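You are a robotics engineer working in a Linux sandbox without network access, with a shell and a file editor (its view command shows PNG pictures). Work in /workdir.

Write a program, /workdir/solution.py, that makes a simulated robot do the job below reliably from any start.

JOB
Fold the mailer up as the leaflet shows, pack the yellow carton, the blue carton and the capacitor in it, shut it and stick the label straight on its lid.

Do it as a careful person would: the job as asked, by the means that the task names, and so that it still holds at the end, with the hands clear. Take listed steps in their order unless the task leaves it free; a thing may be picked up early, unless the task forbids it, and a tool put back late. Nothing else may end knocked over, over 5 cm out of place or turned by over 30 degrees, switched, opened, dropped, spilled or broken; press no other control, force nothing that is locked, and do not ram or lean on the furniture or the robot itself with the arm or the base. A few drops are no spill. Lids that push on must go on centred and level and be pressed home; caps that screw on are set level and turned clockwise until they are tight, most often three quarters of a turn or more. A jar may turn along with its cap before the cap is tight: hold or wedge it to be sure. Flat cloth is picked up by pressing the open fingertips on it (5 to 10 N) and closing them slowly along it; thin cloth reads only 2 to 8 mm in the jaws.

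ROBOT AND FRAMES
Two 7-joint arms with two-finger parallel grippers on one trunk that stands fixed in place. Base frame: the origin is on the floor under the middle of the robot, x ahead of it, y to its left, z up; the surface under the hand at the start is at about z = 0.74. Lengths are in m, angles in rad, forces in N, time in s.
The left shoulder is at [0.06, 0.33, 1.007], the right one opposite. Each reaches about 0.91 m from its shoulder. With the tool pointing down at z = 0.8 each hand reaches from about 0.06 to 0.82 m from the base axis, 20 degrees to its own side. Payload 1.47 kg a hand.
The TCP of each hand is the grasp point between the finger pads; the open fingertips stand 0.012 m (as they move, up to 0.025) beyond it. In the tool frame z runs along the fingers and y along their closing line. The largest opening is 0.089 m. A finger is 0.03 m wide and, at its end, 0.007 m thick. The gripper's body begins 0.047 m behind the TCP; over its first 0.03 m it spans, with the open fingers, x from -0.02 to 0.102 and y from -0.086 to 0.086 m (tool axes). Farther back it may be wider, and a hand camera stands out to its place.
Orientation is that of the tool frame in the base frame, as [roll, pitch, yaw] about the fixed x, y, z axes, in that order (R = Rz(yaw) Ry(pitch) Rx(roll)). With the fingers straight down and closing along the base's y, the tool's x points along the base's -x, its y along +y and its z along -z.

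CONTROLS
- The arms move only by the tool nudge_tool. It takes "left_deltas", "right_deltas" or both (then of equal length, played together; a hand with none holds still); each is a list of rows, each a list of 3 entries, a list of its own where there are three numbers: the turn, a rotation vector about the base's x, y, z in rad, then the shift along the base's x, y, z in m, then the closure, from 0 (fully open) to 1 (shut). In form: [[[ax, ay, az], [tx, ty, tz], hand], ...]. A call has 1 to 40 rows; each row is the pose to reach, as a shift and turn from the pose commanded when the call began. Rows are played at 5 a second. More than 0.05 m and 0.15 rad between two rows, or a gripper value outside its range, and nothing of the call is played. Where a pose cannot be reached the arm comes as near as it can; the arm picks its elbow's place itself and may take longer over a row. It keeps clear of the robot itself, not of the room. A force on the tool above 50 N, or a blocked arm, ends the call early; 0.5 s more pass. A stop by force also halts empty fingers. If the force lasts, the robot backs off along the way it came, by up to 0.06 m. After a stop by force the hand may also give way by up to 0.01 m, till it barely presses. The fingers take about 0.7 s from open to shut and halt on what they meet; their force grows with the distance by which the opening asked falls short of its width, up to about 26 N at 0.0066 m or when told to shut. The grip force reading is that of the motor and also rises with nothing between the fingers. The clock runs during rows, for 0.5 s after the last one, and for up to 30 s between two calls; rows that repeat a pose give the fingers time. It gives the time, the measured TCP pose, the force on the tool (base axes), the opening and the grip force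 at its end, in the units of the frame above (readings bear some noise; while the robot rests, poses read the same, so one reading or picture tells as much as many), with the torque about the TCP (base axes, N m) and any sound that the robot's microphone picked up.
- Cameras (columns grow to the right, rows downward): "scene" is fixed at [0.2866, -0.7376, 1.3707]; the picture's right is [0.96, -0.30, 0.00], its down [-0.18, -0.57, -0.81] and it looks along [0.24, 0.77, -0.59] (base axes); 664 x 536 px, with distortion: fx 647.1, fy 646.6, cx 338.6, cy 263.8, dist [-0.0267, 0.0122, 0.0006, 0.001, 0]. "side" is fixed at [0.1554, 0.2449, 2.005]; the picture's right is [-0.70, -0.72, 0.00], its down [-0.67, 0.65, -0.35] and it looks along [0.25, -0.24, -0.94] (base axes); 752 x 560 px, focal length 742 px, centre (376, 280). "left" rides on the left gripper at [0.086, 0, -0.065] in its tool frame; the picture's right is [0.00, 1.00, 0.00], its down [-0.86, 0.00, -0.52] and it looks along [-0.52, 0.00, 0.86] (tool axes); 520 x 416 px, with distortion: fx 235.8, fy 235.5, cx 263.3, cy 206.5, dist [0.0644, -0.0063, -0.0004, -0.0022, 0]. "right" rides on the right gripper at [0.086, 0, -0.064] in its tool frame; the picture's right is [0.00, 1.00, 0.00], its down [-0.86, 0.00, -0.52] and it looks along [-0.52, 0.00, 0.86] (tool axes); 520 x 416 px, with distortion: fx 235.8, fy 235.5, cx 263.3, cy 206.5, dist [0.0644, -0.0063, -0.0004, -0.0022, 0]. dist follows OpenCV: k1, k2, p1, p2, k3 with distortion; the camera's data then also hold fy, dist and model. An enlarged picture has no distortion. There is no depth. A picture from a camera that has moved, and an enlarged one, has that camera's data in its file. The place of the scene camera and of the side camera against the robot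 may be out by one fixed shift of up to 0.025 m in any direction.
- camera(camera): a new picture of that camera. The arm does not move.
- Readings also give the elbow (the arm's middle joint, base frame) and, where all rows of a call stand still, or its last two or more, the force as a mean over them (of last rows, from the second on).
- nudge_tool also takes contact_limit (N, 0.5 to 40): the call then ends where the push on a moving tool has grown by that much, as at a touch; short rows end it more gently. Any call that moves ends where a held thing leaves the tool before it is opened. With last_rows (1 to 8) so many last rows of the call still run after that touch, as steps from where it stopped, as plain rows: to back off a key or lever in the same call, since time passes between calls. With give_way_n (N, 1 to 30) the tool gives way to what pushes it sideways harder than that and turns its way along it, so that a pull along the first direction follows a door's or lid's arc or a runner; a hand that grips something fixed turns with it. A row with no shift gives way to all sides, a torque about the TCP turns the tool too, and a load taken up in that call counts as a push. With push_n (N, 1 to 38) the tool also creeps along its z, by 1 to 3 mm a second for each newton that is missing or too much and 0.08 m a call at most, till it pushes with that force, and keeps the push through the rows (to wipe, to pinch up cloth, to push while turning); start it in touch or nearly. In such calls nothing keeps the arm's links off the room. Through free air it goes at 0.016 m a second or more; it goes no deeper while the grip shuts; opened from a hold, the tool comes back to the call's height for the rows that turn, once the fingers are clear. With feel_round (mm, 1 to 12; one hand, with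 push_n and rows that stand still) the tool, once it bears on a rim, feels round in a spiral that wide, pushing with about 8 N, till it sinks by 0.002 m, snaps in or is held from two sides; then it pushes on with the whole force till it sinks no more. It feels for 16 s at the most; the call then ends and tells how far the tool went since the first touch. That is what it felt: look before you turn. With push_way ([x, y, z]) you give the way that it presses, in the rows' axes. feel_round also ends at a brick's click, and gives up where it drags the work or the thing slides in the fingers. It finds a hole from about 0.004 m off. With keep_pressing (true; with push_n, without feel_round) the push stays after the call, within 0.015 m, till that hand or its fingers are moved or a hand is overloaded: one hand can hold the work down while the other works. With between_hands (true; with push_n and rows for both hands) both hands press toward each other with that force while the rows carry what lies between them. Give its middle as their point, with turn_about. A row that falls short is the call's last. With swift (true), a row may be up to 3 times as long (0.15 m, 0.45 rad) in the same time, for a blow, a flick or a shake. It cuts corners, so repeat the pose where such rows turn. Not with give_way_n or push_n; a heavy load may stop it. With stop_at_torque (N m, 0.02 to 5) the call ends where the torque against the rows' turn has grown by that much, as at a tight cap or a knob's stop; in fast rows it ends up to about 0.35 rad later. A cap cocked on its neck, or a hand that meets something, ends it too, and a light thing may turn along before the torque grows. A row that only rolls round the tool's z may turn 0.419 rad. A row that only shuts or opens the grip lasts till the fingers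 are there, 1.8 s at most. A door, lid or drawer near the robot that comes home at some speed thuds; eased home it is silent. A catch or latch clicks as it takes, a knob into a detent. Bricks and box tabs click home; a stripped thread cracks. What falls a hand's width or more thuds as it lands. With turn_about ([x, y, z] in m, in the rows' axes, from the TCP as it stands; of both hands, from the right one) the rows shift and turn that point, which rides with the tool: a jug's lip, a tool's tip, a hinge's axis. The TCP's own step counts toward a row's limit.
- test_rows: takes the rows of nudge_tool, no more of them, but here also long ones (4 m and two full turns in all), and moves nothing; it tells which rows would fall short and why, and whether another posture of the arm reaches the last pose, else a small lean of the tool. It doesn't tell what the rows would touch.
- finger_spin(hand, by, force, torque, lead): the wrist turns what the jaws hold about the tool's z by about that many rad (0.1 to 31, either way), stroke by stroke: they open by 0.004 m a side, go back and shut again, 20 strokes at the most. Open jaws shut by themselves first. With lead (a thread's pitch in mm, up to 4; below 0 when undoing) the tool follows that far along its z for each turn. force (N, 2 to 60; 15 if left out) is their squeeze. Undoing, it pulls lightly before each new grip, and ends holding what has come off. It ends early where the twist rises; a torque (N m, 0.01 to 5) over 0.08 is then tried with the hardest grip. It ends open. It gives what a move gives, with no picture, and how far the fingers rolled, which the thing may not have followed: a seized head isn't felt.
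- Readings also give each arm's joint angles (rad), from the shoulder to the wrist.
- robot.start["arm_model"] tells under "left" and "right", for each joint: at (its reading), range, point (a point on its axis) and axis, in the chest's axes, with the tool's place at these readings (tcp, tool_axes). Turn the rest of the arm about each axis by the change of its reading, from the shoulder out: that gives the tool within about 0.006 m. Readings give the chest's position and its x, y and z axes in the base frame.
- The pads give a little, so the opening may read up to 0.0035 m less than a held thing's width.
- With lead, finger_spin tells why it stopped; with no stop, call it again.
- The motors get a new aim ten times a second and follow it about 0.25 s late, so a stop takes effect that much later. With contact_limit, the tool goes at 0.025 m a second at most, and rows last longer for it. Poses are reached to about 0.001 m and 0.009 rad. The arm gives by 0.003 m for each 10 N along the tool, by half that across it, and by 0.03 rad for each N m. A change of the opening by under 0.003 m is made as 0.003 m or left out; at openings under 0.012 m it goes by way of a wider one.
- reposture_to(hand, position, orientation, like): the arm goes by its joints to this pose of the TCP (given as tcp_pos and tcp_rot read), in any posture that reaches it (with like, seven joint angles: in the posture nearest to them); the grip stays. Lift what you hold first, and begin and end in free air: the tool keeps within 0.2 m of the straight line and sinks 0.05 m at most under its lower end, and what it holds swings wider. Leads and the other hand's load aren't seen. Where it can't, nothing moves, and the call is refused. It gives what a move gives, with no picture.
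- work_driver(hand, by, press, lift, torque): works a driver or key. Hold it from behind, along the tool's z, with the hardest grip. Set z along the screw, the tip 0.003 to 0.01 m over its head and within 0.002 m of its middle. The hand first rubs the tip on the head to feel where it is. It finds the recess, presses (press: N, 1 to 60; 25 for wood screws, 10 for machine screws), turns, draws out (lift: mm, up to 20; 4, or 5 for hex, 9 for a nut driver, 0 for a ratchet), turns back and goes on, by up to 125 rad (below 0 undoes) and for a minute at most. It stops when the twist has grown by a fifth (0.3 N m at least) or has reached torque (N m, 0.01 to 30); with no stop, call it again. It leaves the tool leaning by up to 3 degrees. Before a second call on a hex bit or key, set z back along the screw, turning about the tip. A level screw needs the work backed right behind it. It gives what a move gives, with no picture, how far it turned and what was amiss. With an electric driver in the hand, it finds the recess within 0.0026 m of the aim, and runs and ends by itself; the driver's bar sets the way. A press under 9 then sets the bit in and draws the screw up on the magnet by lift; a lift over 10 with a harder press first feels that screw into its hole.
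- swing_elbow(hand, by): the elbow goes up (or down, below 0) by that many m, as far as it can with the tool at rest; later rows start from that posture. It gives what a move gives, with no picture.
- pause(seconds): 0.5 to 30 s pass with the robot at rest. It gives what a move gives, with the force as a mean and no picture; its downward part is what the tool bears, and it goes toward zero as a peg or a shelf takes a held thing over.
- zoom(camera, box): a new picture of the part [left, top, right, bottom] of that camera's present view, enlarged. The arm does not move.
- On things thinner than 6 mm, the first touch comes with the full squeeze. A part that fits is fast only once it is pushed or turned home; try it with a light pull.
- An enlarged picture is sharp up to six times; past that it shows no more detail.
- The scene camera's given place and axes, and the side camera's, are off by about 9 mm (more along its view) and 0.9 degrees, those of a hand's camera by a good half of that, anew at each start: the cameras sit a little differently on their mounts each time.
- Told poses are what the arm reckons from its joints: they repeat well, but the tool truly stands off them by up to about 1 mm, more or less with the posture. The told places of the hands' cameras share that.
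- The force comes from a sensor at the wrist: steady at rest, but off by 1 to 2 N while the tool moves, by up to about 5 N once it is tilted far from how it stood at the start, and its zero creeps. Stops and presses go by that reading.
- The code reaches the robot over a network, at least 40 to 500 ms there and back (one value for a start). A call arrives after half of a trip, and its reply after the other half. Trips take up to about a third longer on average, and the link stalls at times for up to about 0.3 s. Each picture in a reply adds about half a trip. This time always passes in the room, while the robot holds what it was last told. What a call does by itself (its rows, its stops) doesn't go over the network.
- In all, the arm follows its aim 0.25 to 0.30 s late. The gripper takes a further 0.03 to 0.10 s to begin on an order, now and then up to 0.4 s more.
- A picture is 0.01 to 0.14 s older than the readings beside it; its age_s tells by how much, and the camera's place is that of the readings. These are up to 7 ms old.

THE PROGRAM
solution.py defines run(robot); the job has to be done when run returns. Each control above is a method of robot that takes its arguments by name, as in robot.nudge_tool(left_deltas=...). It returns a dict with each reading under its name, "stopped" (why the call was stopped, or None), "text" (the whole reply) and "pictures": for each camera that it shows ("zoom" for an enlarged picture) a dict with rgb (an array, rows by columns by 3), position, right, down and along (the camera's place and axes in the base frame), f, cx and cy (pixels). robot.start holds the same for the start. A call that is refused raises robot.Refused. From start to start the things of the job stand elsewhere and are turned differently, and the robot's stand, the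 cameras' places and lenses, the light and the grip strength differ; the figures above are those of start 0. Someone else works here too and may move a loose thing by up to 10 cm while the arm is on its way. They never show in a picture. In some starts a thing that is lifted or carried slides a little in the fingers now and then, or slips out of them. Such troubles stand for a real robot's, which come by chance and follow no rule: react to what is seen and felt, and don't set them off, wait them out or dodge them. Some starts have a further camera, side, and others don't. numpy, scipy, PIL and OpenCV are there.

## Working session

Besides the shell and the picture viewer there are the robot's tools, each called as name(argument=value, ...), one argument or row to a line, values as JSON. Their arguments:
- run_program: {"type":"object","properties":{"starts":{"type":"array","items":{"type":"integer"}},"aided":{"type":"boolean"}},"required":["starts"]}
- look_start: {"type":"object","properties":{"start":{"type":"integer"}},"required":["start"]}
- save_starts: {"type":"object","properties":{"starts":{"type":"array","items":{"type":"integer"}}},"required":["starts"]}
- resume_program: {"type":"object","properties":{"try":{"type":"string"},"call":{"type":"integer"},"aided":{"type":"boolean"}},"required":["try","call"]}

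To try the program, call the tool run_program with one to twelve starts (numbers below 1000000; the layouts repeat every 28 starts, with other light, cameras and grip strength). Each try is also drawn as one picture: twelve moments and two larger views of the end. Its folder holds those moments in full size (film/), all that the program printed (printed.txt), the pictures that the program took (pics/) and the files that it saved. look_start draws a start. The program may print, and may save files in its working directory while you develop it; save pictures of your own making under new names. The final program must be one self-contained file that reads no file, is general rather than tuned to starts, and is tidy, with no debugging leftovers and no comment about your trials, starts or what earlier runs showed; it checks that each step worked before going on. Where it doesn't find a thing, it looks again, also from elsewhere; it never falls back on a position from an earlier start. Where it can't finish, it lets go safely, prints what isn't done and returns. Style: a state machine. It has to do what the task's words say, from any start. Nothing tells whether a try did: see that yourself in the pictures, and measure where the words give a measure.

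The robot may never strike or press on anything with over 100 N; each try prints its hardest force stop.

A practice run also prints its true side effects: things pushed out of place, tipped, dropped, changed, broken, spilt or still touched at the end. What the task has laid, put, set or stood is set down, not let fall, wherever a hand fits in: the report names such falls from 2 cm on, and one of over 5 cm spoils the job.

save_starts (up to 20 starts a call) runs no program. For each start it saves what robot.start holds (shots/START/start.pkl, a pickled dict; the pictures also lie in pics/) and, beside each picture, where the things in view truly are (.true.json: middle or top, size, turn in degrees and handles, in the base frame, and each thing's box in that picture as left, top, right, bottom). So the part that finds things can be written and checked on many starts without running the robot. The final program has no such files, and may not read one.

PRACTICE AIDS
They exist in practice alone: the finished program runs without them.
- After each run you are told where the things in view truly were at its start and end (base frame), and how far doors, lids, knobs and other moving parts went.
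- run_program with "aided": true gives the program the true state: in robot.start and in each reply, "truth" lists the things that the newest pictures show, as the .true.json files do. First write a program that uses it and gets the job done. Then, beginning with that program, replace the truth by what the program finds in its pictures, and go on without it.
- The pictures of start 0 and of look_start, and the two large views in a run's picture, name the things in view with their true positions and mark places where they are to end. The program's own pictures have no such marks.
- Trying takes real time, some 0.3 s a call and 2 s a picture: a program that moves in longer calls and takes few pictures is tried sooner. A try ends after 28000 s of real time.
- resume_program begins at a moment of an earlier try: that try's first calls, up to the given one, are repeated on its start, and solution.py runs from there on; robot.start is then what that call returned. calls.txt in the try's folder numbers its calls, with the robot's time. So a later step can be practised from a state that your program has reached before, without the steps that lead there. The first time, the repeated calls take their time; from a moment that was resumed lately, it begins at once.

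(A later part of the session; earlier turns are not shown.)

```bash
cd /workdir && sed -n 381,740p dev/job.py
```

```text
        return frame.local(self.items[name].solids()[0])

    def pack(self, name, goal):
        """Set an item down between the side walls, where the hand fits in, and push it on to its place."""
        self.release()
        hand, half = 'left', min(ITEMS[name][:2]) / 2
        if self.near_mailer(name, 60):
            self.look_inside(name, hand)
        if not self.near_mailer(name, 0):
            hand = self.put_in(name, np.clip(goal, -23, 23))
            if abs(goal) > 23:
                self.shift_item(name, hand, goal)
        for _ in range(4):
            corners = self.look_inside(name, hand)
            check(self.near_mailer(name, 0), f'the {name} is not in the mailer')
            leaves_room = abs(goal) < 23 or (np.sign(goal) * corners[:, 0]).min() > abs(goal) - half - 4
            if leaves_room and (np.abs(corners[:, :2]) < ROOM_INSIDE).all():
                return
            self.shift_item(name, hand, goal)
        raise Setback(f'the {name} lies in the way')

    def near_mailer(self, name, margin):
        return (np.abs(self.mailer.frame.local(self.items[name].frame.origin)[:2]) < np.add((HALF_U, HALF_V), margin)).all()

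    # ------------------------------------------------------------ laying out
    def drag(self, stroke):
        """Press both hands on the blank and draw them along their paths. Gives the number of the last pose reached."""
        arms = self.arms
        self.travel({hand: [within_reach(hand, path[0].moved(UP * 150)), path[0].moved(UP * 25), path[0].moved(UP * 3)]
                     for hand, path in stroke.items()})
        arms.attempt({hand: [pose.moved(UP * 3) for pose in path[:1] * 6 + path] for hand, path in stroke.items()},
                     step=20, dwell=2, push_n=9, push_way=[0, 0, -1])
        last = np.argmin(sum(np.linalg.norm([pose.at - arms.aim[hand].at for pose in path], axis=1) for hand, path in stroke.items()))
        arms.move({hand: [path[last].moved(UP * 14), path[last].moved(UP * 35)] for hand, path in stroke.items()})
        for hand in HANDS:
            arms.resync(hand)
        arms.move({hand: within_reach(hand, path[last].moved(UP * 150)) for hand, path in stroke.items()})
        return last

    def align(self):
        """Clear the items out of the way and drag the blank, with both hands, to the place of work."""
        for _ in range(20):
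            frame = self.mailer.frame
            there = np.linalg.norm(frame.origin - self.place.origin) < 9 and abs(wrap(frame.yaw - self.place.yaw)) < 3.5
            route = self.table.route(frame, frame if there else self.place, list(self.items.values()))
            taken = cells_of(BLANK, route) | cells_of(LOW_WORK, route[-1])
            in_the_way = [name for name, item in self.items.items() if distance_to(taken)[footprint([item])].min() < 12]
            if in_the_way:
                name = in_the_way[0]
                self.set_aside(name, self.fetch(name, False)[0], taken, self.items[name].frame.origin)
                continue
            if there:
                return
            self.mailer = Mailer(Frame(*route[self.drag(self.table.stroke(route))]))
            self.look(slack=12)
        raise Setback('the blank does not come to the place of work')

    # ------------------------------------------------------------ folding
    def lift_by_friction(self):
        """Press a pad against the front edge and raise it, and the base with it, round the back crease."""
        arms, box = self.arms, self.mailer
        depth = 5.0 if box.frame.world(FRONT_EDGE)[0] < self.table.edge - 2 else 0.3
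        self.travel({'left': [edge_pose(box, 0, -8, 100), edge_pose(box, 0, -8, 8)]})
        idle, overlap = arms.force('left'), 5.4
        arms.move({'left': [edge_pose(box, 0, v, -depth) for v in (-6, -6, overlap)]}, step=4, dwell=2)
        overlap += np.clip((10.5 - (idle - arms.force('left')) @ box.frame.axes[:, 1]) / 1.8, -3, 5.5)
        arms.move({'left': edge_pose(box, 0, -2, -depth)}, step=4)
        press = [edge_pose(box, 0, v, z - depth) for v, z in [(1, 0), (4, 0)] + [(overlap, z) for z in (0, 0, 0, 1.5, 3, 5, 8)]]
        lift = [edge_pose(box, a, overlap * (1 - 0.6 * sin(a) ** 2), -depth) for a in (*range(6, 47, 5), 46, 46, 37, 29, 22)]
        arms.move({'left': press + lift + [edge_pose(box, 22, -14), ramp_pose(box, 25, 30), ramp_pose(box, 12, 22), ramp_pose(box, 12)]})

    def start_creases(self):
        """Tip the base up while the back wall is pinned. Then pin the base, so that the front wall rises on the finger under it."""
        arms, box = self.arms, self.mailer
        if box.angles['back'] > 10 and box.angles['front'] > 20:
            return
        self.release()
        self.hold, self.working = ('right', 'back'), ['front', 'back']
        self.pin('right', pin_pose(box, 18, 85, AWAY, (28, 0)), 26)
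        if box.angles['front'] > 20:
            self.travel({'left': [ramp_pose(box, 12, 30).moved(UP * 90), ramp_pose(box, 12, 30)]})
            arms.move({'left': [ramp_pose(box, 18, 0, tipped) for tipped in (0, 10, 20, 30, 42, 42, 42, 30, 15, 0)]})
        else:
            self.lift_by_friction()
        arms.ease('right')
        pose = base_pin_pose(box)
        arms.move({'right': [arms.aim['right'].moved(UP * 35), pose.moved(UP * 45), pose.moved(UP * 1.5)]})
        self.hold = 'right', 'base'
        arms.bear('right', 26)
        arms.move({'left': [ramp_pose(box, a) for a in (20, 30, 40, 50, 60, 70, 70, 55, 40)]
                   + [ramp_pose(box, 40, 25), ramp_pose(box, 40, 25).moved(UP * 80)]})
        angles, self.working = self.look({'back': 13, 'front': 25}), ()
        check(angles['back'] > 10 and angles['front'] > 20, 'the walls have not stayed up')

    def raise_lid(self):
        if self.hold != ('right', 'base'):
            self.release()
            self.hold = 'right', 'base'
            self.pin('right', base_pin_pose(self.mailer), 26)
            self.look({'back': self.mailer.angles['back']})
        box, start, self.working = self.mailer, self.mailer.angles['back'], ['back']
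        check(start > 10, 'the lid lies too low to get under', redo='crease')
        self.travel({'left': way_behind_lid(box, 'left', max(start - 8, 7.5))})
        self.arms.move({'left': [lid_pose(box, 'left', a, min(a / 3, 10)) for a in np.linspace(start + 3, 85, 8)]
                        + [lid_pose(box, 'left', a, lid) for a, lid in ((85, 10), (85, 10), (70, 4), (50, 0))]
                        + way_behind_lid(box, 'left', 30)[::-1]})
        self.assume({'back': 38})

    def fold_back(self):
        """Card springs back by nearly half, so each fold is taken far over and held there."""
        arms = self.arms
        self.hold_side_panel()
        start = self.look({'back': self.mailer.angles['back']}, facing=True)['back']
        check(start > 25, 'the lid has not stayed up', redo='lid')
        box, top, self.working = self.mailer, 156 + 4 * (start > 60), ['back']
        self.travel({'left': way_behind_lid(box, 'left', max(start - 12, 6))})
        over = [lid_pose(box, 'left', a, np.clip((a - start) / 5, 0, 10)) for a in np.linspace(start - 5, 132, 11)]
        slide = [back_pose(box, 134, height) for height in (150, 125, 100, 75, 48)]
        arms.move({'left': over + slide + [back_pose(box, a, 48) for a in (140, 146, 151, top)]})
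        arms.wait(8)
        arms.move({'left': [back_pose(box, 145, 48)] + slide[::-1] + over[-1:]
                   + [lid_pose(box, 'left', a, (a - 90) / 8) for a in range(125, 80, -10)] + way_behind_lid(box, 'left', 72)[::-1]})
        check(77 < self.look({'back': 86})['back'] < 105, 'the back wall does not stand upright')

    def fold_front(self):
        arms = self.arms
        self.hold_side_panel()
        box, start, self.working = self.mailer, self.mailer.angles['front'], ['front']
        entry = front_pose(box, max(start - 12, 10)).moved(self.along(0, -25, 5))
        self.travel({'left': [entry.moved(UP * 90), entry]})
        arms.move({'left': [front_pose(box, a) for a in np.linspace(start, 146 + 5 * (start > 60), 12)]})
        arms.wait(6)
        arms.move({'left': [front_pose(box, a) for a in range(135, 60, -10)] + [front_pose(box, 65).moved(self.along(0, -10, 100))]})
        self.rest('left')
        self.release()
        check(75 < self.look({'front': 82})['front'] < 105, 'the front wall does not stand upright')

    def swing_flap(self, hand, pose_at, start, top, way_in):
        """Push a flap round from `start` to `top`, hold it there and let it come back."""
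        entry = pose_at(start - 27)
        self.travel({hand: [entry.moved(self.along(*shift)) for shift in way_in] + [entry]})
        self.arms.move({hand: [pose_at(a) for a in np.linspace(start, top, 11)]})
        self.arms.wait(5)
        self.arms.move({hand: [pose_at(a) for a in np.linspace(top - 15, 60, 6)]
                        + [pose_at(60).moved(self.along(SIDES[hand] * u, v, z)) for u, v, z in ((40, 0, 15), (60, -25, 100))]})

    def fold_ears(self, side):
        s = SIDES[side]
        self.hold_wall(OTHER[side], 'front')
        folded = {f'{side} {end} ear': 85 for end in ('back', 'front')}
        self.working = list(folded)
        for end in ('back', 'front'):
            self.swing_flap(side, lambda a: ear_pose(self.mailer, side, end, a), 0, 148, ((s * 35, 0, 110), (s * 35, 0, 30)))
        angles = self.look(folded)
        check(min(angles[name] for name in folded) > 42, 'an ear has not stayed in')
        self.assume(folded)

    def raise_side(self, side):
        """Tip the mailer to get a finger under the flat side, and bend that up until it stays off the table."""
        arms, s, other, outer = self.arms, SIDES[side], OTHER[side], side + ' outer'
        self.hold_wall(other, 'front')
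        box, self.working = self.mailer, [outer]
        if box.angles[outer] > 20:
            return
        beside = box.frame.pose((s * 245, 0, 11), INWARD[side], (s * 30, -6))
        self.travel({side: [beside.moved(UP * 130), beside.moved(UP * 60)]})
        arms.ease(other)
        level = arms.aim[other]
        arms.move({other: level.turned(self.along(0, -s * 8, 0), box.frame.world((-s * HALF_U, 0, 0))), side: beside}, step=15)
        arms.move({side: beside.moved(self.along(-s * 35, 0, 0))})
        arms.move({other: level}, step=5)
        arms.bear(other, 12)
        path = [side_pose(box, side, a, 10) for a in (13, 25, 37, 49, 61, 73, 61, 49, 37, 25)]
        arms.move({side: path + [path[-1].moved(self.along(s * 45, 0, z)) for z in (0, 110)]})
        check(self.look({outer: 35}, slack=7, facing=True)[outer] > 20, 'the side has not stayed up')
        if np.linalg.norm(self.mailer.frame.origin - box.frame.origin) > 4:
            self.release()

    def roll_side(self, side):
        """Fold the side up and over the ears, and press its tab into the slot."""
        arms, s = self.arms, SIDES[side]
        locked = {f'{side} outer': 90, f'{side} top': 92, f'{side} inner': 88}
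        self.hold_wall(OTHER[side], 'front')
        box, self.working, clicks = self.mailer, list(locked), arms.clicks
        way_in = way_behind_lid(box, side, 68)
        self.travel({side: way_in + [lid_pose(box, side, a) for a in (80, 90, 99, 90, 75)] + way_in[:0:-1]})
        rise = [side_pose(box, side, a, 10) for a in np.linspace(box.angles[side + ' outer'] - 12, 85, 6)]
        arms.move({side: [rise[0].moved(self.along(s * 45, 0, z)) for z in (110, 0)] + rise
                   + [side_pose(box, side, 90, curl) for curl in (20, 35, 50, 65, 75)]})
        arms.move({side: roll_pose(box, side, -15, 102)}, dwell=2)
        arms.move({side: [roll_pose(box, side, *step) for step in ((0, 102), (12, 100), (22, 92), (35, 89), (50, 88.5))]}, step=10)
        arms.move({side: [straddle_pose(box, side, 58, 89, 22), straddle_pose(box, side, 60, 89, 11)]}, step=5)
        arms.move({side: [straddle_pose(box, side, 82.6, 82.6, z) for z in (11, 11, 11, 11, 8)]}, step=3, dwell=2)
        arms.move({side: straddle_pose(box, side, 70, 95, 9)}, dwell=2)
        arms.move({side: straddle_pose(box, side, 70, 95, 76)})
        for force in (14, 26):
            arms.move({side: [straddle_pose(box, side, 81, 81, z) for z in (76, 76, 76, 67)]})
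            arms.bear(side, force)
            arms.ease(side)
            if arms.clicks > clicks:
                break
        arms.move({side: [straddle_pose(box, side, 81, 81, 95), straddle_pose(box, side, 120, 120, 160).moved(self.along(0, -30, 0))]})
        self.rest(side)
        self.release()
        self.assume({'front': 89, 'back': 89, f'{side} front ear': 90, f'{side} back ear': 90})
        angles = self.look(locked)
        check(arms.clicks > clicks and angles[f'{side} outer'] > 80, 'the side wall has not locked')
        self.assume(locked)

    def fold_wing(self, side):
        s, wing = SIDES[side], side + ' wing'
        self.hold_wall(OTHER[side], 'side')
        self.working, before = [wing], self.mailer.frame
        self.swing_flap(side, lambda a: wing_pose(self.mailer, side, a), 0, 163, ((s * 50, 0, 70), (s * 50, 0, 0)))
        check(self.look({wing: 92})[wing] > 65 and abs(wrap(self.mailer.frame.yaw - before.yaw)) < 6, 'the wing has not stayed in')
        self.assume({wing: 92})

    def fold_tuck(self):
        arms = self.arms
        if self.mailer.angles['tuck'] > 35:
            return
        self.hold_rim()
        box, self.working = self.mailer, ['tuck']
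        lid, tuck = box.angles['lid'], box.angles['tuck']
        pose = tuck_pose(box, lid, tuck, 50)
        self.travel({'left': [pose.moved(UP * 75 + self.along(-140, 0, 0)), pose.moved(-60 * pose.axes[:, 2]), pose]}, elbow=-1)
        arms.move({'left': pose.but(gap=0)})
        check(1.2 < arms.gap('left') < 6, 'the fingers are not on the tuck flap')
        arms.move({'left': [tuck_pose(box, -a / 9, a, 0) for a in np.linspace(tuck + 10, 90, 9)]})
        arms.wait(4)
        arms.move({'left': [tuck_pose(box, 0, a, 0) for a in (75, 62, 50)]})
        pose = tuck_pose(box, 0, 50, 40)
        arms.move({'left': pose})
        arms.move({'left': [pose.moved(-50 * pose.axes[:, 2]), pose.moved(-50 * pose.axes[:, 2] + UP * 30)]})
        check(self.look({'tuck': 46})['tuck'] > 28, 'the tuck flap has not stayed bent')

    def reopen(self, way_down):
        """Take the pinched lid back up the way it came, and on until it will stay upright."""
        arms = self.arms
        passed = np.argmin([np.linalg.norm(pose.at - arms.aim['left'].at) for pose in way_down])
        arms.move({'left': way_down[passed::-1] + [vee_pose(self.mailer, lid, 128, 36) for lid in (0, -10, -10, -10)]})
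        arms.move({'left': vee_pose(self.mailer, 5, 80, 40, FULL_GAP)})
        self.assume({'lid': 5, 'tuck': 70})

    def shut_lid(self):
        """Pinch the tuck flap toward the lid, so that it passes inside the front wall as the lid comes down."""
        arms = self.arms
        self.working = ['lid', 'tuck']
        if self.mailer.angles['lid'] < 85:
            self.hold_rim()
            box = self.mailer
            lid, tuck = np.clip(box.angles['lid'], 0, 55), box.angles['tuck']
            entry = vee_pose(box, lid, tuck - 14, 40, FULL_GAP)
            self.travel({'left': [entry.moved(UP * 55 + self.along(-140, 0, 0)), entry.moved(UP * 55), entry]}, elbow=-1)
            arms.move({'left': [vee_pose(box, lid + 6 * k ** 0.5, tuck + (110 - tuck) * k, 40, FULL_GAP) for k in np.linspace(0.1, 1, 6)]})
            arms.move({'left': [vee_pose(box, lid + 8, 120, 38, 70), vee_pose(box, lid + 10, 128, 36)]}, dwell=2)
            down = [vee_pose(box, a, np.interp(a, [20, 50, 70], [128, 124, 112]), np.interp(a, [10, 30, 70], [36, 31, 25]))
                    for a in np.linspace(lid + 15, 70, 8)]
            self.assume({'lid': 20, 'tuck': 70})
            if arms.move({'left': down}, contact_limit=16):
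                self.reopen(down)
                raise Setback('the lid has jammed', redo='right wing')
            arms.move({'left': [shutting_pose(box, 72, 72, 45), shutting_pose(box, 74, 74)]}, step=12, dwell=2)
            arms.ease('right')
            arms.move({'right': arms.aim['right'].moved(self.along(20, -30, 20))})
            self.release()
            arms.move({'left': [shutting_pose(box, lid, 80) for lid in (80, 86, 93, 98)]}, step=12, dwell=4, contact_limit=20)
            arms.move({'left': arms.aim['left'].moved(UP * 120)})
        self.assume({'lid': 88, 'tuck': 88})
        check(self.look({'lid': 90})['lid'] > 85, 'the lid has not stayed shut')

    # ------------------------------------------------------------ the label
    def peeling(self, pitch):
        """The way in to the label, the pose under it, the pinch and the way up, with the fingers at this pitch."""
        feeder, depth = self.label.frame, max(11.5 * sin(pitch) / cos(pitch), 10)
        gap = max((depth + 9) / cos(pitch), 30)
        under = label_pose(feeder, pitch, -30, -depth, gap)
        return ([label_pose(feeder, 70, -70, 120, gap), under.moved(-55 * under.axes[:, 2])], [under],
                [label_pose(feeder, pitch, PINCH, 2, g) for g in (gap, 12, 0)],
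                [label_pose(feeder, pitch, PINCH + v, z, 0) for v, z in ((1, 10), (3, 25), (0, 60), (0, 110))])

    def plan_peeling(self):
        """Find a posture of the arm, and the flattest pitch, in which the label gets from the feeder onto the lid."""
        ready = self.resting('right', self.label.frame.yaw + 180, 30)
        laying = [label_pose(self.label_place(), LABEL_PITCH, PINCH + v, z, 0) for v, z in ((0, 85), (0, 5), (-55, 20), (-70, 105))]
        self.travel({'right': [self.resting('right', self.arms.aim['right'].spin, 30)]})
        for elbow in (0, 1, -1):
            self.arms.reposture('right', ready, elbow)
            for pitch in (LABEL_PITCH, 33, 45, 53, 60):
                if self.arms.can_reach('right', sum(self.peeling(pitch), []) + laying):
                    return self.peeling(pitch)
        raise Setback('the arm does not reach the label')

    def peel_label(self):
        """Raise the end that overhangs the feeder with the lower finger, pinch it and lift the label off."""
        arms = self.arms
        self.look_at_label()
        way_in, under, pinch, way_up = self.plan_peeling()
        arms.move({'right': way_in})
        arms.move({'right': under}, step=15)
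        arms.move({'right': pinch}, step=3, dwell=3)
        check(0.12 < arms.gap('right') < 3.5, 'the label is not between the fingers')
        arms.move({'right': way_up[:-1]}, carrying=True, step=4)
        arms.move({'right': way_up[-1]}, carrying=True, step=20)

    def label_place(self):
        return Frame(*self.mailer.frame.world((LABEL_U, 0, 0))[:2], self.mailer.frame.yaw, TABLE_Z + WALL + CARD)

    def look_at_lid(self, raised):
        """How far the label lies off its place on the lid: across, along and in its turn."""
        place = self.label_place()
        self.view_from({'left': self.eyes.aimed('left', place.origin, (0, 0), 250, OUTWARD['left'] + place.yaw)})
        fit = fit_laid_label(self.eyes.shoot('left', Item(place, self.label.size).solids(), 70), place, raised)
        check(fit.support > 0.5, 'the label is not to be seen on the lid', redo='peel')
        return fit.values[:3]

    def stick_label(self):
        """Lay the label on the lid, see that it lies straight, and hold it down while the pinching hand lets go."""
        arms, aim = self.arms, self.label_place()

        def lay(v, z, gap=0):
            return label_pose(aim, LABEL_PITCH, PINCH + v, z, gap)

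        for last in (False, False, True):
            arms.move({'right': lay(0, 85)}, carrying=True, step=24)
            arms.move({'right': [lay(0, 60), lay(0, 9)]}, carrying=True, step=6)
            u, v, askew = self.look_at_lid(raised=10)
            if last or np.hypot(u, v) < 3.5 and abs(askew) < 2.5:
                break
            arms.move({'right': lay(0, 60)}, carrying=True, step=6)
            aim = Frame(*aim.world((-u, -v, 0))[:2], aim.yaw - askew, aim.origin[2])
        self.pin('left', self.label_place().pose((0, 20, 1), OUTWARD['left']), 8)
        arms.move({'right': lay(-2, 8.5, 10)}, dwell=3)
        arms.move({'right': lay(-30, 9.5, 10)}, step=3)
        arms.move({'right': [lay(-50, 24, 10), lay(-70, 105, 10)]}, step=15)
        self.rest('right')
        arms.ease('left')
        arms.move({'left': arms.aim['left'].moved(UP * 15)})

    def smooth_label(self):
        """Dab the label down, from the end that sticks already to the other."""
        place = self.label_place()
        dabs = [place.pose((u, v, z), OUTWARD['left']) for v in (27, 13, 0, -13, -27) for u in (-10, 10) for z in (7, 0, -6, -6, -6, 7)]
        if self.arms.aim['left'].at[2] > TABLE_Z + 200:
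            self.travel({'left': [dabs[0].moved(UP * 100)]})
        self.arms.move({'left': dabs})
        self.back_out('left')
        check(self.look({'lid': 90})['lid'] > 85, 'the lid has come open')
        u, v, askew = self.look_at_lid(raised=0)
        self.rest(*HANDS)
        if np.hypot(u, v) > 10 or abs(askew) > 6:
            print(f'The label sticks {np.hypot(u, v):.0f} mm and {abs(askew):.0f} degrees off its place.')


def run(robot):
    Job(robot).run()
```

```bash
cd /workdir && cat dev/build.py dev/harness.py dev/l.sh; cat dev/folds.py
```

```text
#!/usr/bin/env python3
"""build.py [final] [stop=STATE] [fails=N] [resume=path/state_NAME_CALL.pkl] -> solution.py"""
import sys,os,base64,zlib
os.chdir('/workdir'); o=dict(a.split('=',1) if '=' in a else (a,1) for a in sys.argv[1:])
s=''.join(open('dev/%s.py'%f).read() for f in ('motion','model','vision','plan','folds','job'))
if 'final' not in o:
    first,blob='survey','None'
    if 'resume' in o:
        first=o.get('first') or ' '.join(os.path.basename(o['resume'])[:-4].split('_')[1:-1])
        blob='__import__("zlib").decompress(__import__("base64").b64decode(%r))'%base64.b64encode(zlib.compress(open(o['resume'],'rb').read())).decode()
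    s+=open('dev/harness.py').read()+'\nSTOP=%r; MAXFAIL=%d; FIRST=%r\nRESUME=%s\n'%(o.get('stop'),int(o.get('fails',0)),first,blob)
    if 'patch' in o: s+=open(o['patch']).read()
open('solution.py','w').write(s); compile(s,'solution.py','exec'); print(len(s.split('\n')),'lines')


# ================================================================ development harness (not part of the final program)
import pickle, time, os, sys, traceback
from PIL import Image
LOG = open('log.txt', 'w')
def fmt(x):
    if isinstance(x, np.ndarray): return '[' + ','.join('%.1f' % v for v in x.ravel()).replace('.0', '') + ']'
    return '%.2f' % x if isinstance(x, (float, np.floating)) else str(x)
def log(*a): print(*map(fmt, a), file=LOG, flush=True)
_print = print
def print(*a, **k):
    if k: return _print(*a, **k)
    log('!!', *a); _print(*[str(x)[:110] for x in a])
NAMES = {'front wall': 'front', 'back wall': 'back', 'tuck flap': 'tuck', 'outer wall': 'outer', 'wall top': 'top', 'inner wall': 'inner', 'lid wing': 'wing'}
def true_name(n):
    n = n[7:]
    for k, v in NAMES.items(): n = n.replace(k, v)
    return n
def short(n): return n.replace('left ', 'L').replace('right ', 'R').replace('front ear', 'fe').replace('back ear', 'be').replace('front', 'F').replace('back', 'B').replace('outer', 'out').replace('inner', 'in').replace('wing', 'w')
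class Proxy:
    def __init__(s, robot): s._r = robot; s.calls = 0; s.T = {}; s.fresh = {}; s.time = 0; s.shots = []; s.take(robot.start)
    def take(s, z):
        s.time = z.get('time', s.time); s.fresh = {t['name']: t for t in z.get('truth', [])}; s.T.update(s.fresh)
    def __getattr__(s, k):
        f = getattr(s._r, k)
        if k in ('start', 'Refused'): return f
        def g(**kw):
            s.calls += 1; z = f(**kw); s.take(z); return z
        return g
G = {}
def true_frame(n):
    t = G['r'].T.get(n)
    return t and Frame(1000 * t['centre'][0], 1000 * t['centre'][1], t['yaw'])
def true_angles(T): return {true_name(n): t['now'] for n, t in T.items() if 'now' in t}
def off(F, n, m=360):
    t = true_frame(n)
    return np.r_[t.local(F.origin)[:2], (F.yaw - t.yaw + m / 2) % m - m / 2] if t else ''
def dump(tag, obj):
    G['n'] = G.get('n', 0) + 1
    pickle.dump(obj, open('d%04d_%s.pkl' % (G['r'].calls, tag), 'wb'))
_shoot = Eyes.shoot
def shoot(self, hand, solids=None, margin=30.0):
    r = G['r']; zoom = r._r.zoom; got = {}
    v = _shoot(self, hand, solids, margin)
    return v
_init = View.__init__
def vinit(self, shot, hand, poses, error):
    self.raw = ({k: shot[k] for k in ('position', 'right', 'down', 'along', 'f', 'cx', 'cy')}, cv2.imencode('.jpg', shot['rgb'], [1, 97])[1], hand, {h: vars(p) for h, p in poses.items()})
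    _init(self, shot, hand, poses, error)
View.__init__ = vinit
def raw(views): return [(*v.raw, v.error) for v in views]
_fm = fit_mailer
def fit_mailer(views, mailer, slack, creases=()):
    t0 = time.process_time(); seen, fit = _fm(views, mailer, slack, creases); T = G['r'].T; A = true_angles(T)
    dump('mailer', dict(views=raw(views), frame=frame_values(mailer.frame), angles=mailer.angles, slack=slack, creases=creases, T=T))
    show = [n for n in creases if creases[n] > 5 or abs(seen.angles[n] - A.get(n, seen.angles[n])) > 5]
    log('  look', G['r'].calls, ''.join(v.hand[0] for v in views), 'sup', fit.support, 'err', off(seen.frame, 'mailer'), *['%s=%.0f/%.0f' % (short(n), seen.angles[n], A.get(n, np.nan)) for n in show], 'moved', np.r_[mailer.frame.local(seen.frame.origin)[:2], wrap(seen.frame.yaw - mailer.frame.yaw)])
    return seen, fit
_fi = fit_item
def fit_item(views, name, item, slack):
    seen, fit = _fi(views, name, item, slack)
    dump('item', dict(views=raw(views), name=name, frame=frame_values(item.frame) + [item.frame.origin[2]], size=item.size, slack=slack, T=G['r'].T))
    log('  item', G['r'].calls, name[:4], 'sup', fit.support, 'err', off(seen.frame, name, 90 if name[0] == 'b' else 180))
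    return seen, fit
_fl = fit_laid_label
def fit_laid_label(view, place, raised):
    fit = _fl(view, place, raised); t = true_frame('label')
    dump('laid', dict(views=raw([view]), frame=frame_values(place) + [place.origin[2]], raised=raised, T=G['r'].T))
    log('  laid', G['r'].calls, 'sup', fit.support, fit.values, 'true', np.r_[place.local(t.origin)[:2], wrap(t.yaw - place.yaw)] if t else '')
    return fit
_cal = calibrate
def calibrate(views, mailer):
    b, E, fit = _cal(views, mailer); dump('survey', dict(views=raw(views), T=G['r'].T)); log('  cal sup', fit.support, 'err', off(b.frame, 'mailer'), *E.values())
    return b, E, fit
_att = Arms.attempt
def attempt(self, paths, *a, **k):
    out = _att(self, paths, *a, **k); r = self.reply; job = G['job']
    F = job.mailer.frame if job.mailer else job.place
    notes = [l[:170] for l in r['text'].split('\n') if 'heard' in l]
    where = [f.name for f in traceback.extract_stack() if f.name not in ('attempt', 'move', 'run', 'enter', 'enter2', '<module>', 'travel', '<lambda>')][-1]
    line = [G['r'].calls, 't%.0f' % r['time'], where]
    for h in HANDS:
        if h in paths or h in self.bearing:
            line += [h[0], F.local(self.measured(h).about(self.aim[h].point).at), self.force(h) @ F.axes, 'g%.1f' % self.gap(h), 'J' + fmt(np.round(np.degrees(r[h + '_joint angles'])))]
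    A = true_angles(G['r'].fresh); last = G.setdefault('A', {})
    ch = {n: v for n, v in A.items() if abs(v - last.get(n, 0)) >= 2}; last.update(ch)
    line += ['|'] + ['%s=%.0f' % (short(n), v) for n, v in ch.items()]
    if 'mailer' in G['r'].fresh:
        e = -off(F, 'mailer')
        if np.abs(e).max() > 1.5: line += ['M', e]
    if 'label' in G['r'].fresh and 'label' in where:
        t = G['r'].fresh['label']; line += ['LAB', F.local(1000 * np.array(t['centre'])), 'yaw%.0f' % (t['yaw'] - F.yaw), 'tilt', t.get('tilt')]
    bad = out[0] or any('short' in n for n in notes)
    log('  *' if bad else '  .', *line, (out[0] or '').replace('out of reach, approached as far as the arm can','').replace('; the commanded pose is now the measured one','')[:150], *notes)
    return out
Arms.attempt = attempt
_rp = Arms.reposture
def reposture(self, hand, pose, elbow=0):
    q0 = self.reply[hand + '_joint angles']; t0 = G['r'].time; _rp(self, hand, pose, elbow)
    log('  . repo', G['r'].calls, hand[0], elbow, np.round(np.degrees(q0)), np.round(np.degrees(self.reply[hand + '_joint angles'])), '%.1fs' % (G['r'].time - t0))
Arms.reposture = reposture
_cr = Arms.can_reach
def can_reach(self, hand, poses):
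    t = self.robot.test_rows(**{hand + '_deltas': self.deltas(hand, poses)})['text']
    log('  reach', G['r'].calls, len(poses), t.replace('\n', ' ')[:220]); return 'short' not in t
Arms.can_reach = can_reach
def pack_state(job):
    P = lambda p: vars(p)
    FV = lambda f: [*frame_values(f), f.origin[2]]
    return dict(aim={h: P(p) for h, p in job.arms.aim.items()}, bearing=job.arms.bearing, reply={k: v for k, v in job.arms.reply.items() if k != 'pictures'},
                eyes=(job.eyes.errors, job.eyes.mounts), place=FV(job.place), mailer=job.mailer and (FV(job.mailer.frame), job.mailer.angles), table=job.table and vars(job.table),
                label=job.label and (FV(job.label.frame), job.label.size), items={n: (FV(i.frame), i.size) for n, i in job.items.items()}, hold=job.hold, calls=G['r'].calls, T=G['r'].T,
                extra={k: v for k, v in vars(job).items() if isinstance(v, (bool, int, float, str, set, list))})
def unpack_state(S, robot):
    job = Job.__new__(Job); job.robot = robot; job.working = (); job.unsure = False; vars(job).update(S['extra'])
    a = job.arms = Arms.__new__(Arms); a.robot = robot; a.reply = S['reply']; a.bearing = S['bearing']; a.clicks = 0; a.aim = {h: Pose(**p) for h, p in S['aim'].items()}
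    e = job.eyes = Eyes.__new__(Eyes); e.robot = robot; e.arms = a; e.errors, e.mounts = S['eyes']
    job.place = Frame(*S['place']); job.mailer = S['mailer'] and Mailer(Frame(*S['mailer'][0]), S['mailer'][1]); job.hold = S['hold']
    job.table = None
    if S['table']: job.table = Table.__new__(Table); vars(job.table).update(S['table'])
    job.label = S['label'] and Item(Frame(*S['label'][0]), S['label'][1]); job.items = {n: Item(Frame(*f), z) for n, (f, z) in S['items'].items()}
    robot.calls = S['calls']; robot.T = {**S['T'], **robot.T}
    return job
class Halt(BaseException): pass
_enter = Job.enter
def enter2(self, state):
    pickle.dump(pack_state(self), open('state_%s_%d.pkl' % (state.replace(' ', '_'), G['r'].calls), 'wb'))
    log('==', state, 'call', G['r'].calls, 't%.0f' % G['r'].time, 'real%.0f' % (time.time() - G['t0']), 'J', *[np.round(np.degrees(self.arms.reply[h + '_joint angles'])) for h in HANDS], *(['place', np.array(frame_values(self.place)), 'edge', self.table.edge] if state == 'align' else []))
    if state == STOP: raise Halt
    _enter(self, state)
Job.enter = enter2
_wd = Job.withdraw
def withdraw(self):
    G['fails'] = G.get('fails', 0) + 1
    if G['fails'] > MAXFAIL: raise Halt
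    _wd(self)
Job.withdraw = withdraw
def run(robot):
    r = G['r'] = Proxy(robot); G['t0'] = time.time()
    job = G['job'] = unpack_state(pickle.loads(RESUME), r) if RESUME else Job(r)
    try: job.run(FIRST)
    except Halt: pass
    except Exception: log(traceback.format_exc()); _print(traceback.format_exc()[-500:])
    log('== end call', r.calls, 't%.0f' % r.time, 'real%.0f' % (time.time() - G['t0']))
#!/bin/bash
# l.sh [-v] [run-prefix] : logs of the last run_program call (-v: with every move); FROM=regex, TO=regex limit the range
cd /workdir; V='^  \. '; [ "$1" = -v ] && { V='^zzz'; shift; }
E=\$; [ -n "$TO" ] && E="/$TO/"; p=${1:-$(ls runs | tail -1 | cut -d_ -f1)}
for d in runs/$p $( [ -d runs/$p ] || echo runs/$p* ); do [ -d $d ] || continue; echo "### $d"; sed -n "/${FROM:-.}/,$E p" $d/log.txt 2>/dev/null | grep -av "$V" | grep -av "${X:-^zzz}" | sed -E "${JJ:+s/zzz//;#}s/ J\[[-0-9,]*\]//g" | cut -c1-${W:-230} | tail -n ${N:-200}; done; date +%T


# ---------------------------------------------------------------- hand poses for folding
# Spins in the mailer's frame: the hand's camera toward the robot, away from it, on the hand's own side or on the other.
FACING, AWAY = {'left': -90.0, 'right': 270.0}, 90.0
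OUTWARD = {'left': 180.0, 'right': 0.0}
INWARD = {'left': 0.0, 'right': 180.0}
# The label's place on the lid, where along it the fingertips pinch it, and how steeply they point when they lay it.
LABEL_U, PINCH, LABEL_PITCH = 20.0, -22.0, 22.0
FINGERTIP = [(x, y, 0) for x in (-15, 15) for y in (-6.5, 6.5)]


def touching(box, panel, flat, spin, lean, points=FINGERTIP, centre=(0, 0, 0)):
    """The pose with the foremost of these points of the shut fingers on a panel's outer face."""
    inward = box.frame.axes @ box.inward(panel)
    pose = box.frame.pose(box.place(panel, [*flat, 0.0]), spin, lean, 0, centre)
    return pose.moved(-inward * ((np.array(points) - centre) @ pose.axes.T @ inward).max())


def off_table(pose):
    """The pose, raised if need be until the shut fingertips are as high above the table as the card is thick."""
    lowest = pose.at[2] + ((FINGERTIP - pose.point) @ pose.axes[2]).min()
    return pose.moved(UP * lack(lowest, TABLE_Z + CARD))


def pin_pose(box, u, v, spin, lean):
    """Shut fingers whose lowest corner stands on the flat card."""
    return off_table(box.frame.pose((u, v, 0), spin, lean))


def base_pin_pose(box):
    return pin_pose(box, 42, -5, OUTWARD['right'], (15, -4))


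def rim_pose(box):
    """The right hand's shut fingers on the front wall's top edge."""
    return box.frame.pose((62, -52.5, 61), FACING['right'], (16, -18), 0, (-8, -6.5, 0))


def edge_pose(box, angle, overlap, lift=0.0):
    """The left hand's near pad against the front edge, which it raises round the back crease."""
    reach = 2 * HALF_V + WALL - overlap
    return box.frame.pose((FRONT_EDGE[0], HALF_V - reach * cos(angle), reach * sin(angle) + lift),
                          OUTWARD['left'], (0, -4), FULL_GAP, (0, -FULL_GAP / 2, 0))


def ramp_pose(box, angle, back_off=0.0, tipped=0.0):
    """The same pad as a ramp under the front wall, the base tipped up by that much. Close to the chest it leans less."""
    reach, lean = 2 * HALF_V + back_off, np.interp(box.frame.origin[0], [350, 440], [32, 45])
    at = FRONT_EDGE[0], HALF_V - reach * cos(tipped) - 42 * cos(angle + tipped), reach * sin(tipped) + 42 * sin(angle + tipped)
    return box.frame.pose(at, OUTWARD['left'], (0, -lean), FULL_GAP, (0, -FULL_GAP / 2, 0))


def behind_lid(box, hand, panel, flat, lean):
    """Shut fingers, camera uppermost, on the outside of the back wall, the lid or the tuck flap."""
    y = -SIDES[hand]
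    return off_table(touching(box, panel, flat, INWARD[hand], lean, FINGERTIP + [(15, 9 * y, -22)], (15, 6.5 * y, 0)))


def lid_pose(box, hand, back, lid=0.0, out=0.0):
    """A finger that reaches in from the side behind the tuck flap, and so turns the back wall."""
    s, w = SIDES[hand], np.clip((back - 90) / 35, 0, 1)
    return behind_lid(box.folded({'back': back, 'lid': lid, 'tuck': 2}), hand, 'tuck',
                      (s * (55 - 25 * w + out), HALF_V + 175), (s * (45 - 30 * w), 10 * w - 5))


def way_behind_lid(box, hand, back):
    beside = lid_pose(box, hand, back, out=45)
    return [beside.moved(box.frame.axes @ (SIDES[hand] * 45, 0, 85)), beside, lid_pose(box, hand, back)]


def back_pose(box, back, height):
    """The left hand on the outside of the back wall or the lid, at this distance from the back crease."""
    w = np.clip((height - 50) / 125, 0, 1)
    panel = 'back' if height < WALL else 'lid' if height < WALL + LID else 'tuck'
    return behind_lid(box.folded({'back': back, 'lid': 10 * w, 'tuck': 2 * w}), 'left', panel,
                      (-30, HALF_V + height), (-15 * w, 14 - 9 * w))


def front_pose(box, angle):
    return touching(box.folded({'front': angle}), 'front', (30, -HALF_V - 44), FACING['left'], (-10, -15), centre=(-15, 0, 0))


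def wall_pose(box, hand, wall):
    """Open fingers on both sides of the front wall, or of the side wall next to the hand."""
    s = SIDES[hand]
    if wall == 'side':
        return box.frame.pose((s * 82.5, -19, 41), FACING[hand], (0, -21), 34)
    at = box.folded({'front': 88}).place('front', (s * 45, -HALF_V - 34, CARD / 2))
    return box.frame.pose(at, OUTWARD[hand], (s * 20, -2), 40)


def ear_pose(box, side, end, angle):
    s, name = SIDES[side], f'{side} {end} ear'
    if end == 'back':
        lean = s * np.interp(angle, [45, 100, 150], [35, 25, 15]), np.interp(angle, [20, 100, 150], [0, -12, -15])
        flat = s * (EAR_U + np.interp(angle, [45, 90], [40, 34])), HALF_V + 11
    else:
        lean = s * np.interp(angle, [0, 100, 150], [20, 22, 15]), 0
        flat = s * (EAR_U + 34), -HALF_V - 11
    return touching(box.folded({name: angle}), name, flat, FACING[side], lean)


def side_pose(box, side, outer, curl):
    """Shut fingers on the inner wall's back, with the side raised by `outer` and curled over by `curl`.

    As the wall curls, the hand rights itself and turns, ready to straddle it.
    """
    s, reach, w = SIDES[side], np.interp(outer, [35, 65], [52, 44]), np.interp(curl, [20, 75], [1, 0])
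    box = box.folded({side + ' outer': outer, side + ' top': curl / 2, side + ' inner': curl / 2})
    return touching(box, side + ' inner', (s * (151.4 + reach), 0), FACING[side] - 90 * s * w, (s * 30 * w, -6), centre=(8 * w, 0, 0))


def straddle_pose(box, side, inside, outside, z):
    """Fingers astride a side wall, their pads at these distances from the mailer's middle."""
    return box.frame.pose((SIDES[side] * (inside + outside) / 2, 0, z), FACING[side], (0, -6), outside - inside)


def roll_pose(box, side, dip, outside):
    """Astride the side wall, the inner finger on the inner wall, which hangs by `dip` below the level."""
    return straddle_pose(box, side, 79.3 - 44 * cos(dip) - 1.5 * sin(dip), outside, 62.1 - 44 * sin(dip) + 1.5 * cos(dip))


def wing_pose(box, side, angle):
    s, name = SIDES[side], side + ' wing'
    lean = s * np.interp(angle, [45, 100, 160], [35, 28, 20]), np.interp(angle, [20, 100, 160], [0, -15, -28])
    box = box.folded({name: angle, 'lid': box.angles['lid'] + np.interp(angle, [0, 90, 160], [6, 0, -8])})
    return touching(box, name, (s * (WING_U + 33), 145.4), FACING[side], lean)


def tuck_pose(box, lid, tuck, gap):
    """The left hand's fingers on both sides of the tuck flap."""
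    at = box.folded({'lid': lid, 'tuck': tuck}).place('tuck', (-30, 235.2, CARD / 2))
    return box.frame.pose(at, OUTWARD['left'], (0, 1 - lid - tuck), gap)


def vee_pose(box, lid, tuck, reach, gap=None):
    """The left hand's near fingertip on the tuck flap, `reach` from its crease, and the far one on the lid."""
    box = box.folded({'lid': lid, 'tuck': tuck})
    near = box.place('tuck', (-38, 210.2 + reach, 0)) + [0, 7 * (lid + tuck < 91), 0]
    lean = max(0.0, lid + tuck / 2 - 90)
    across, normal = np.array([0, cos(lean), sin(lean)]), box.inward('lid')
    if gap is None:
        gap = min(FULL_GAP, (box.place('lid', (-38, 110.4, 0)) - near) @ normal / (across @ normal))
    return box.frame.pose(near + across * gap / 2 - 2 * UP, OUTWARD['left'], (0, -lean), gap)


def shutting_pose(box, lid, reach, gap=FULL_GAP):
    """The left hand's far fingertip on the lid, `reach` from its crease."""
    at = box.folded({'lid': lid}).place('lid', (-38, 110.4 + reach, 0))
    return box.frame.pose(at - [0, gap / 2, 2], OUTWARD['left'], (0, 0), gap)


def label_pose(frame, pitch, v, z, gap):
    """The right hand's fingers one above the other, pointing along a label at this frame; v and z are the lower tip's."""
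    return frame.pose((0, v + sin(pitch) * gap / 2, z + cos(pitch) * gap / 2), 180, (0, pitch - 90), gap)
```

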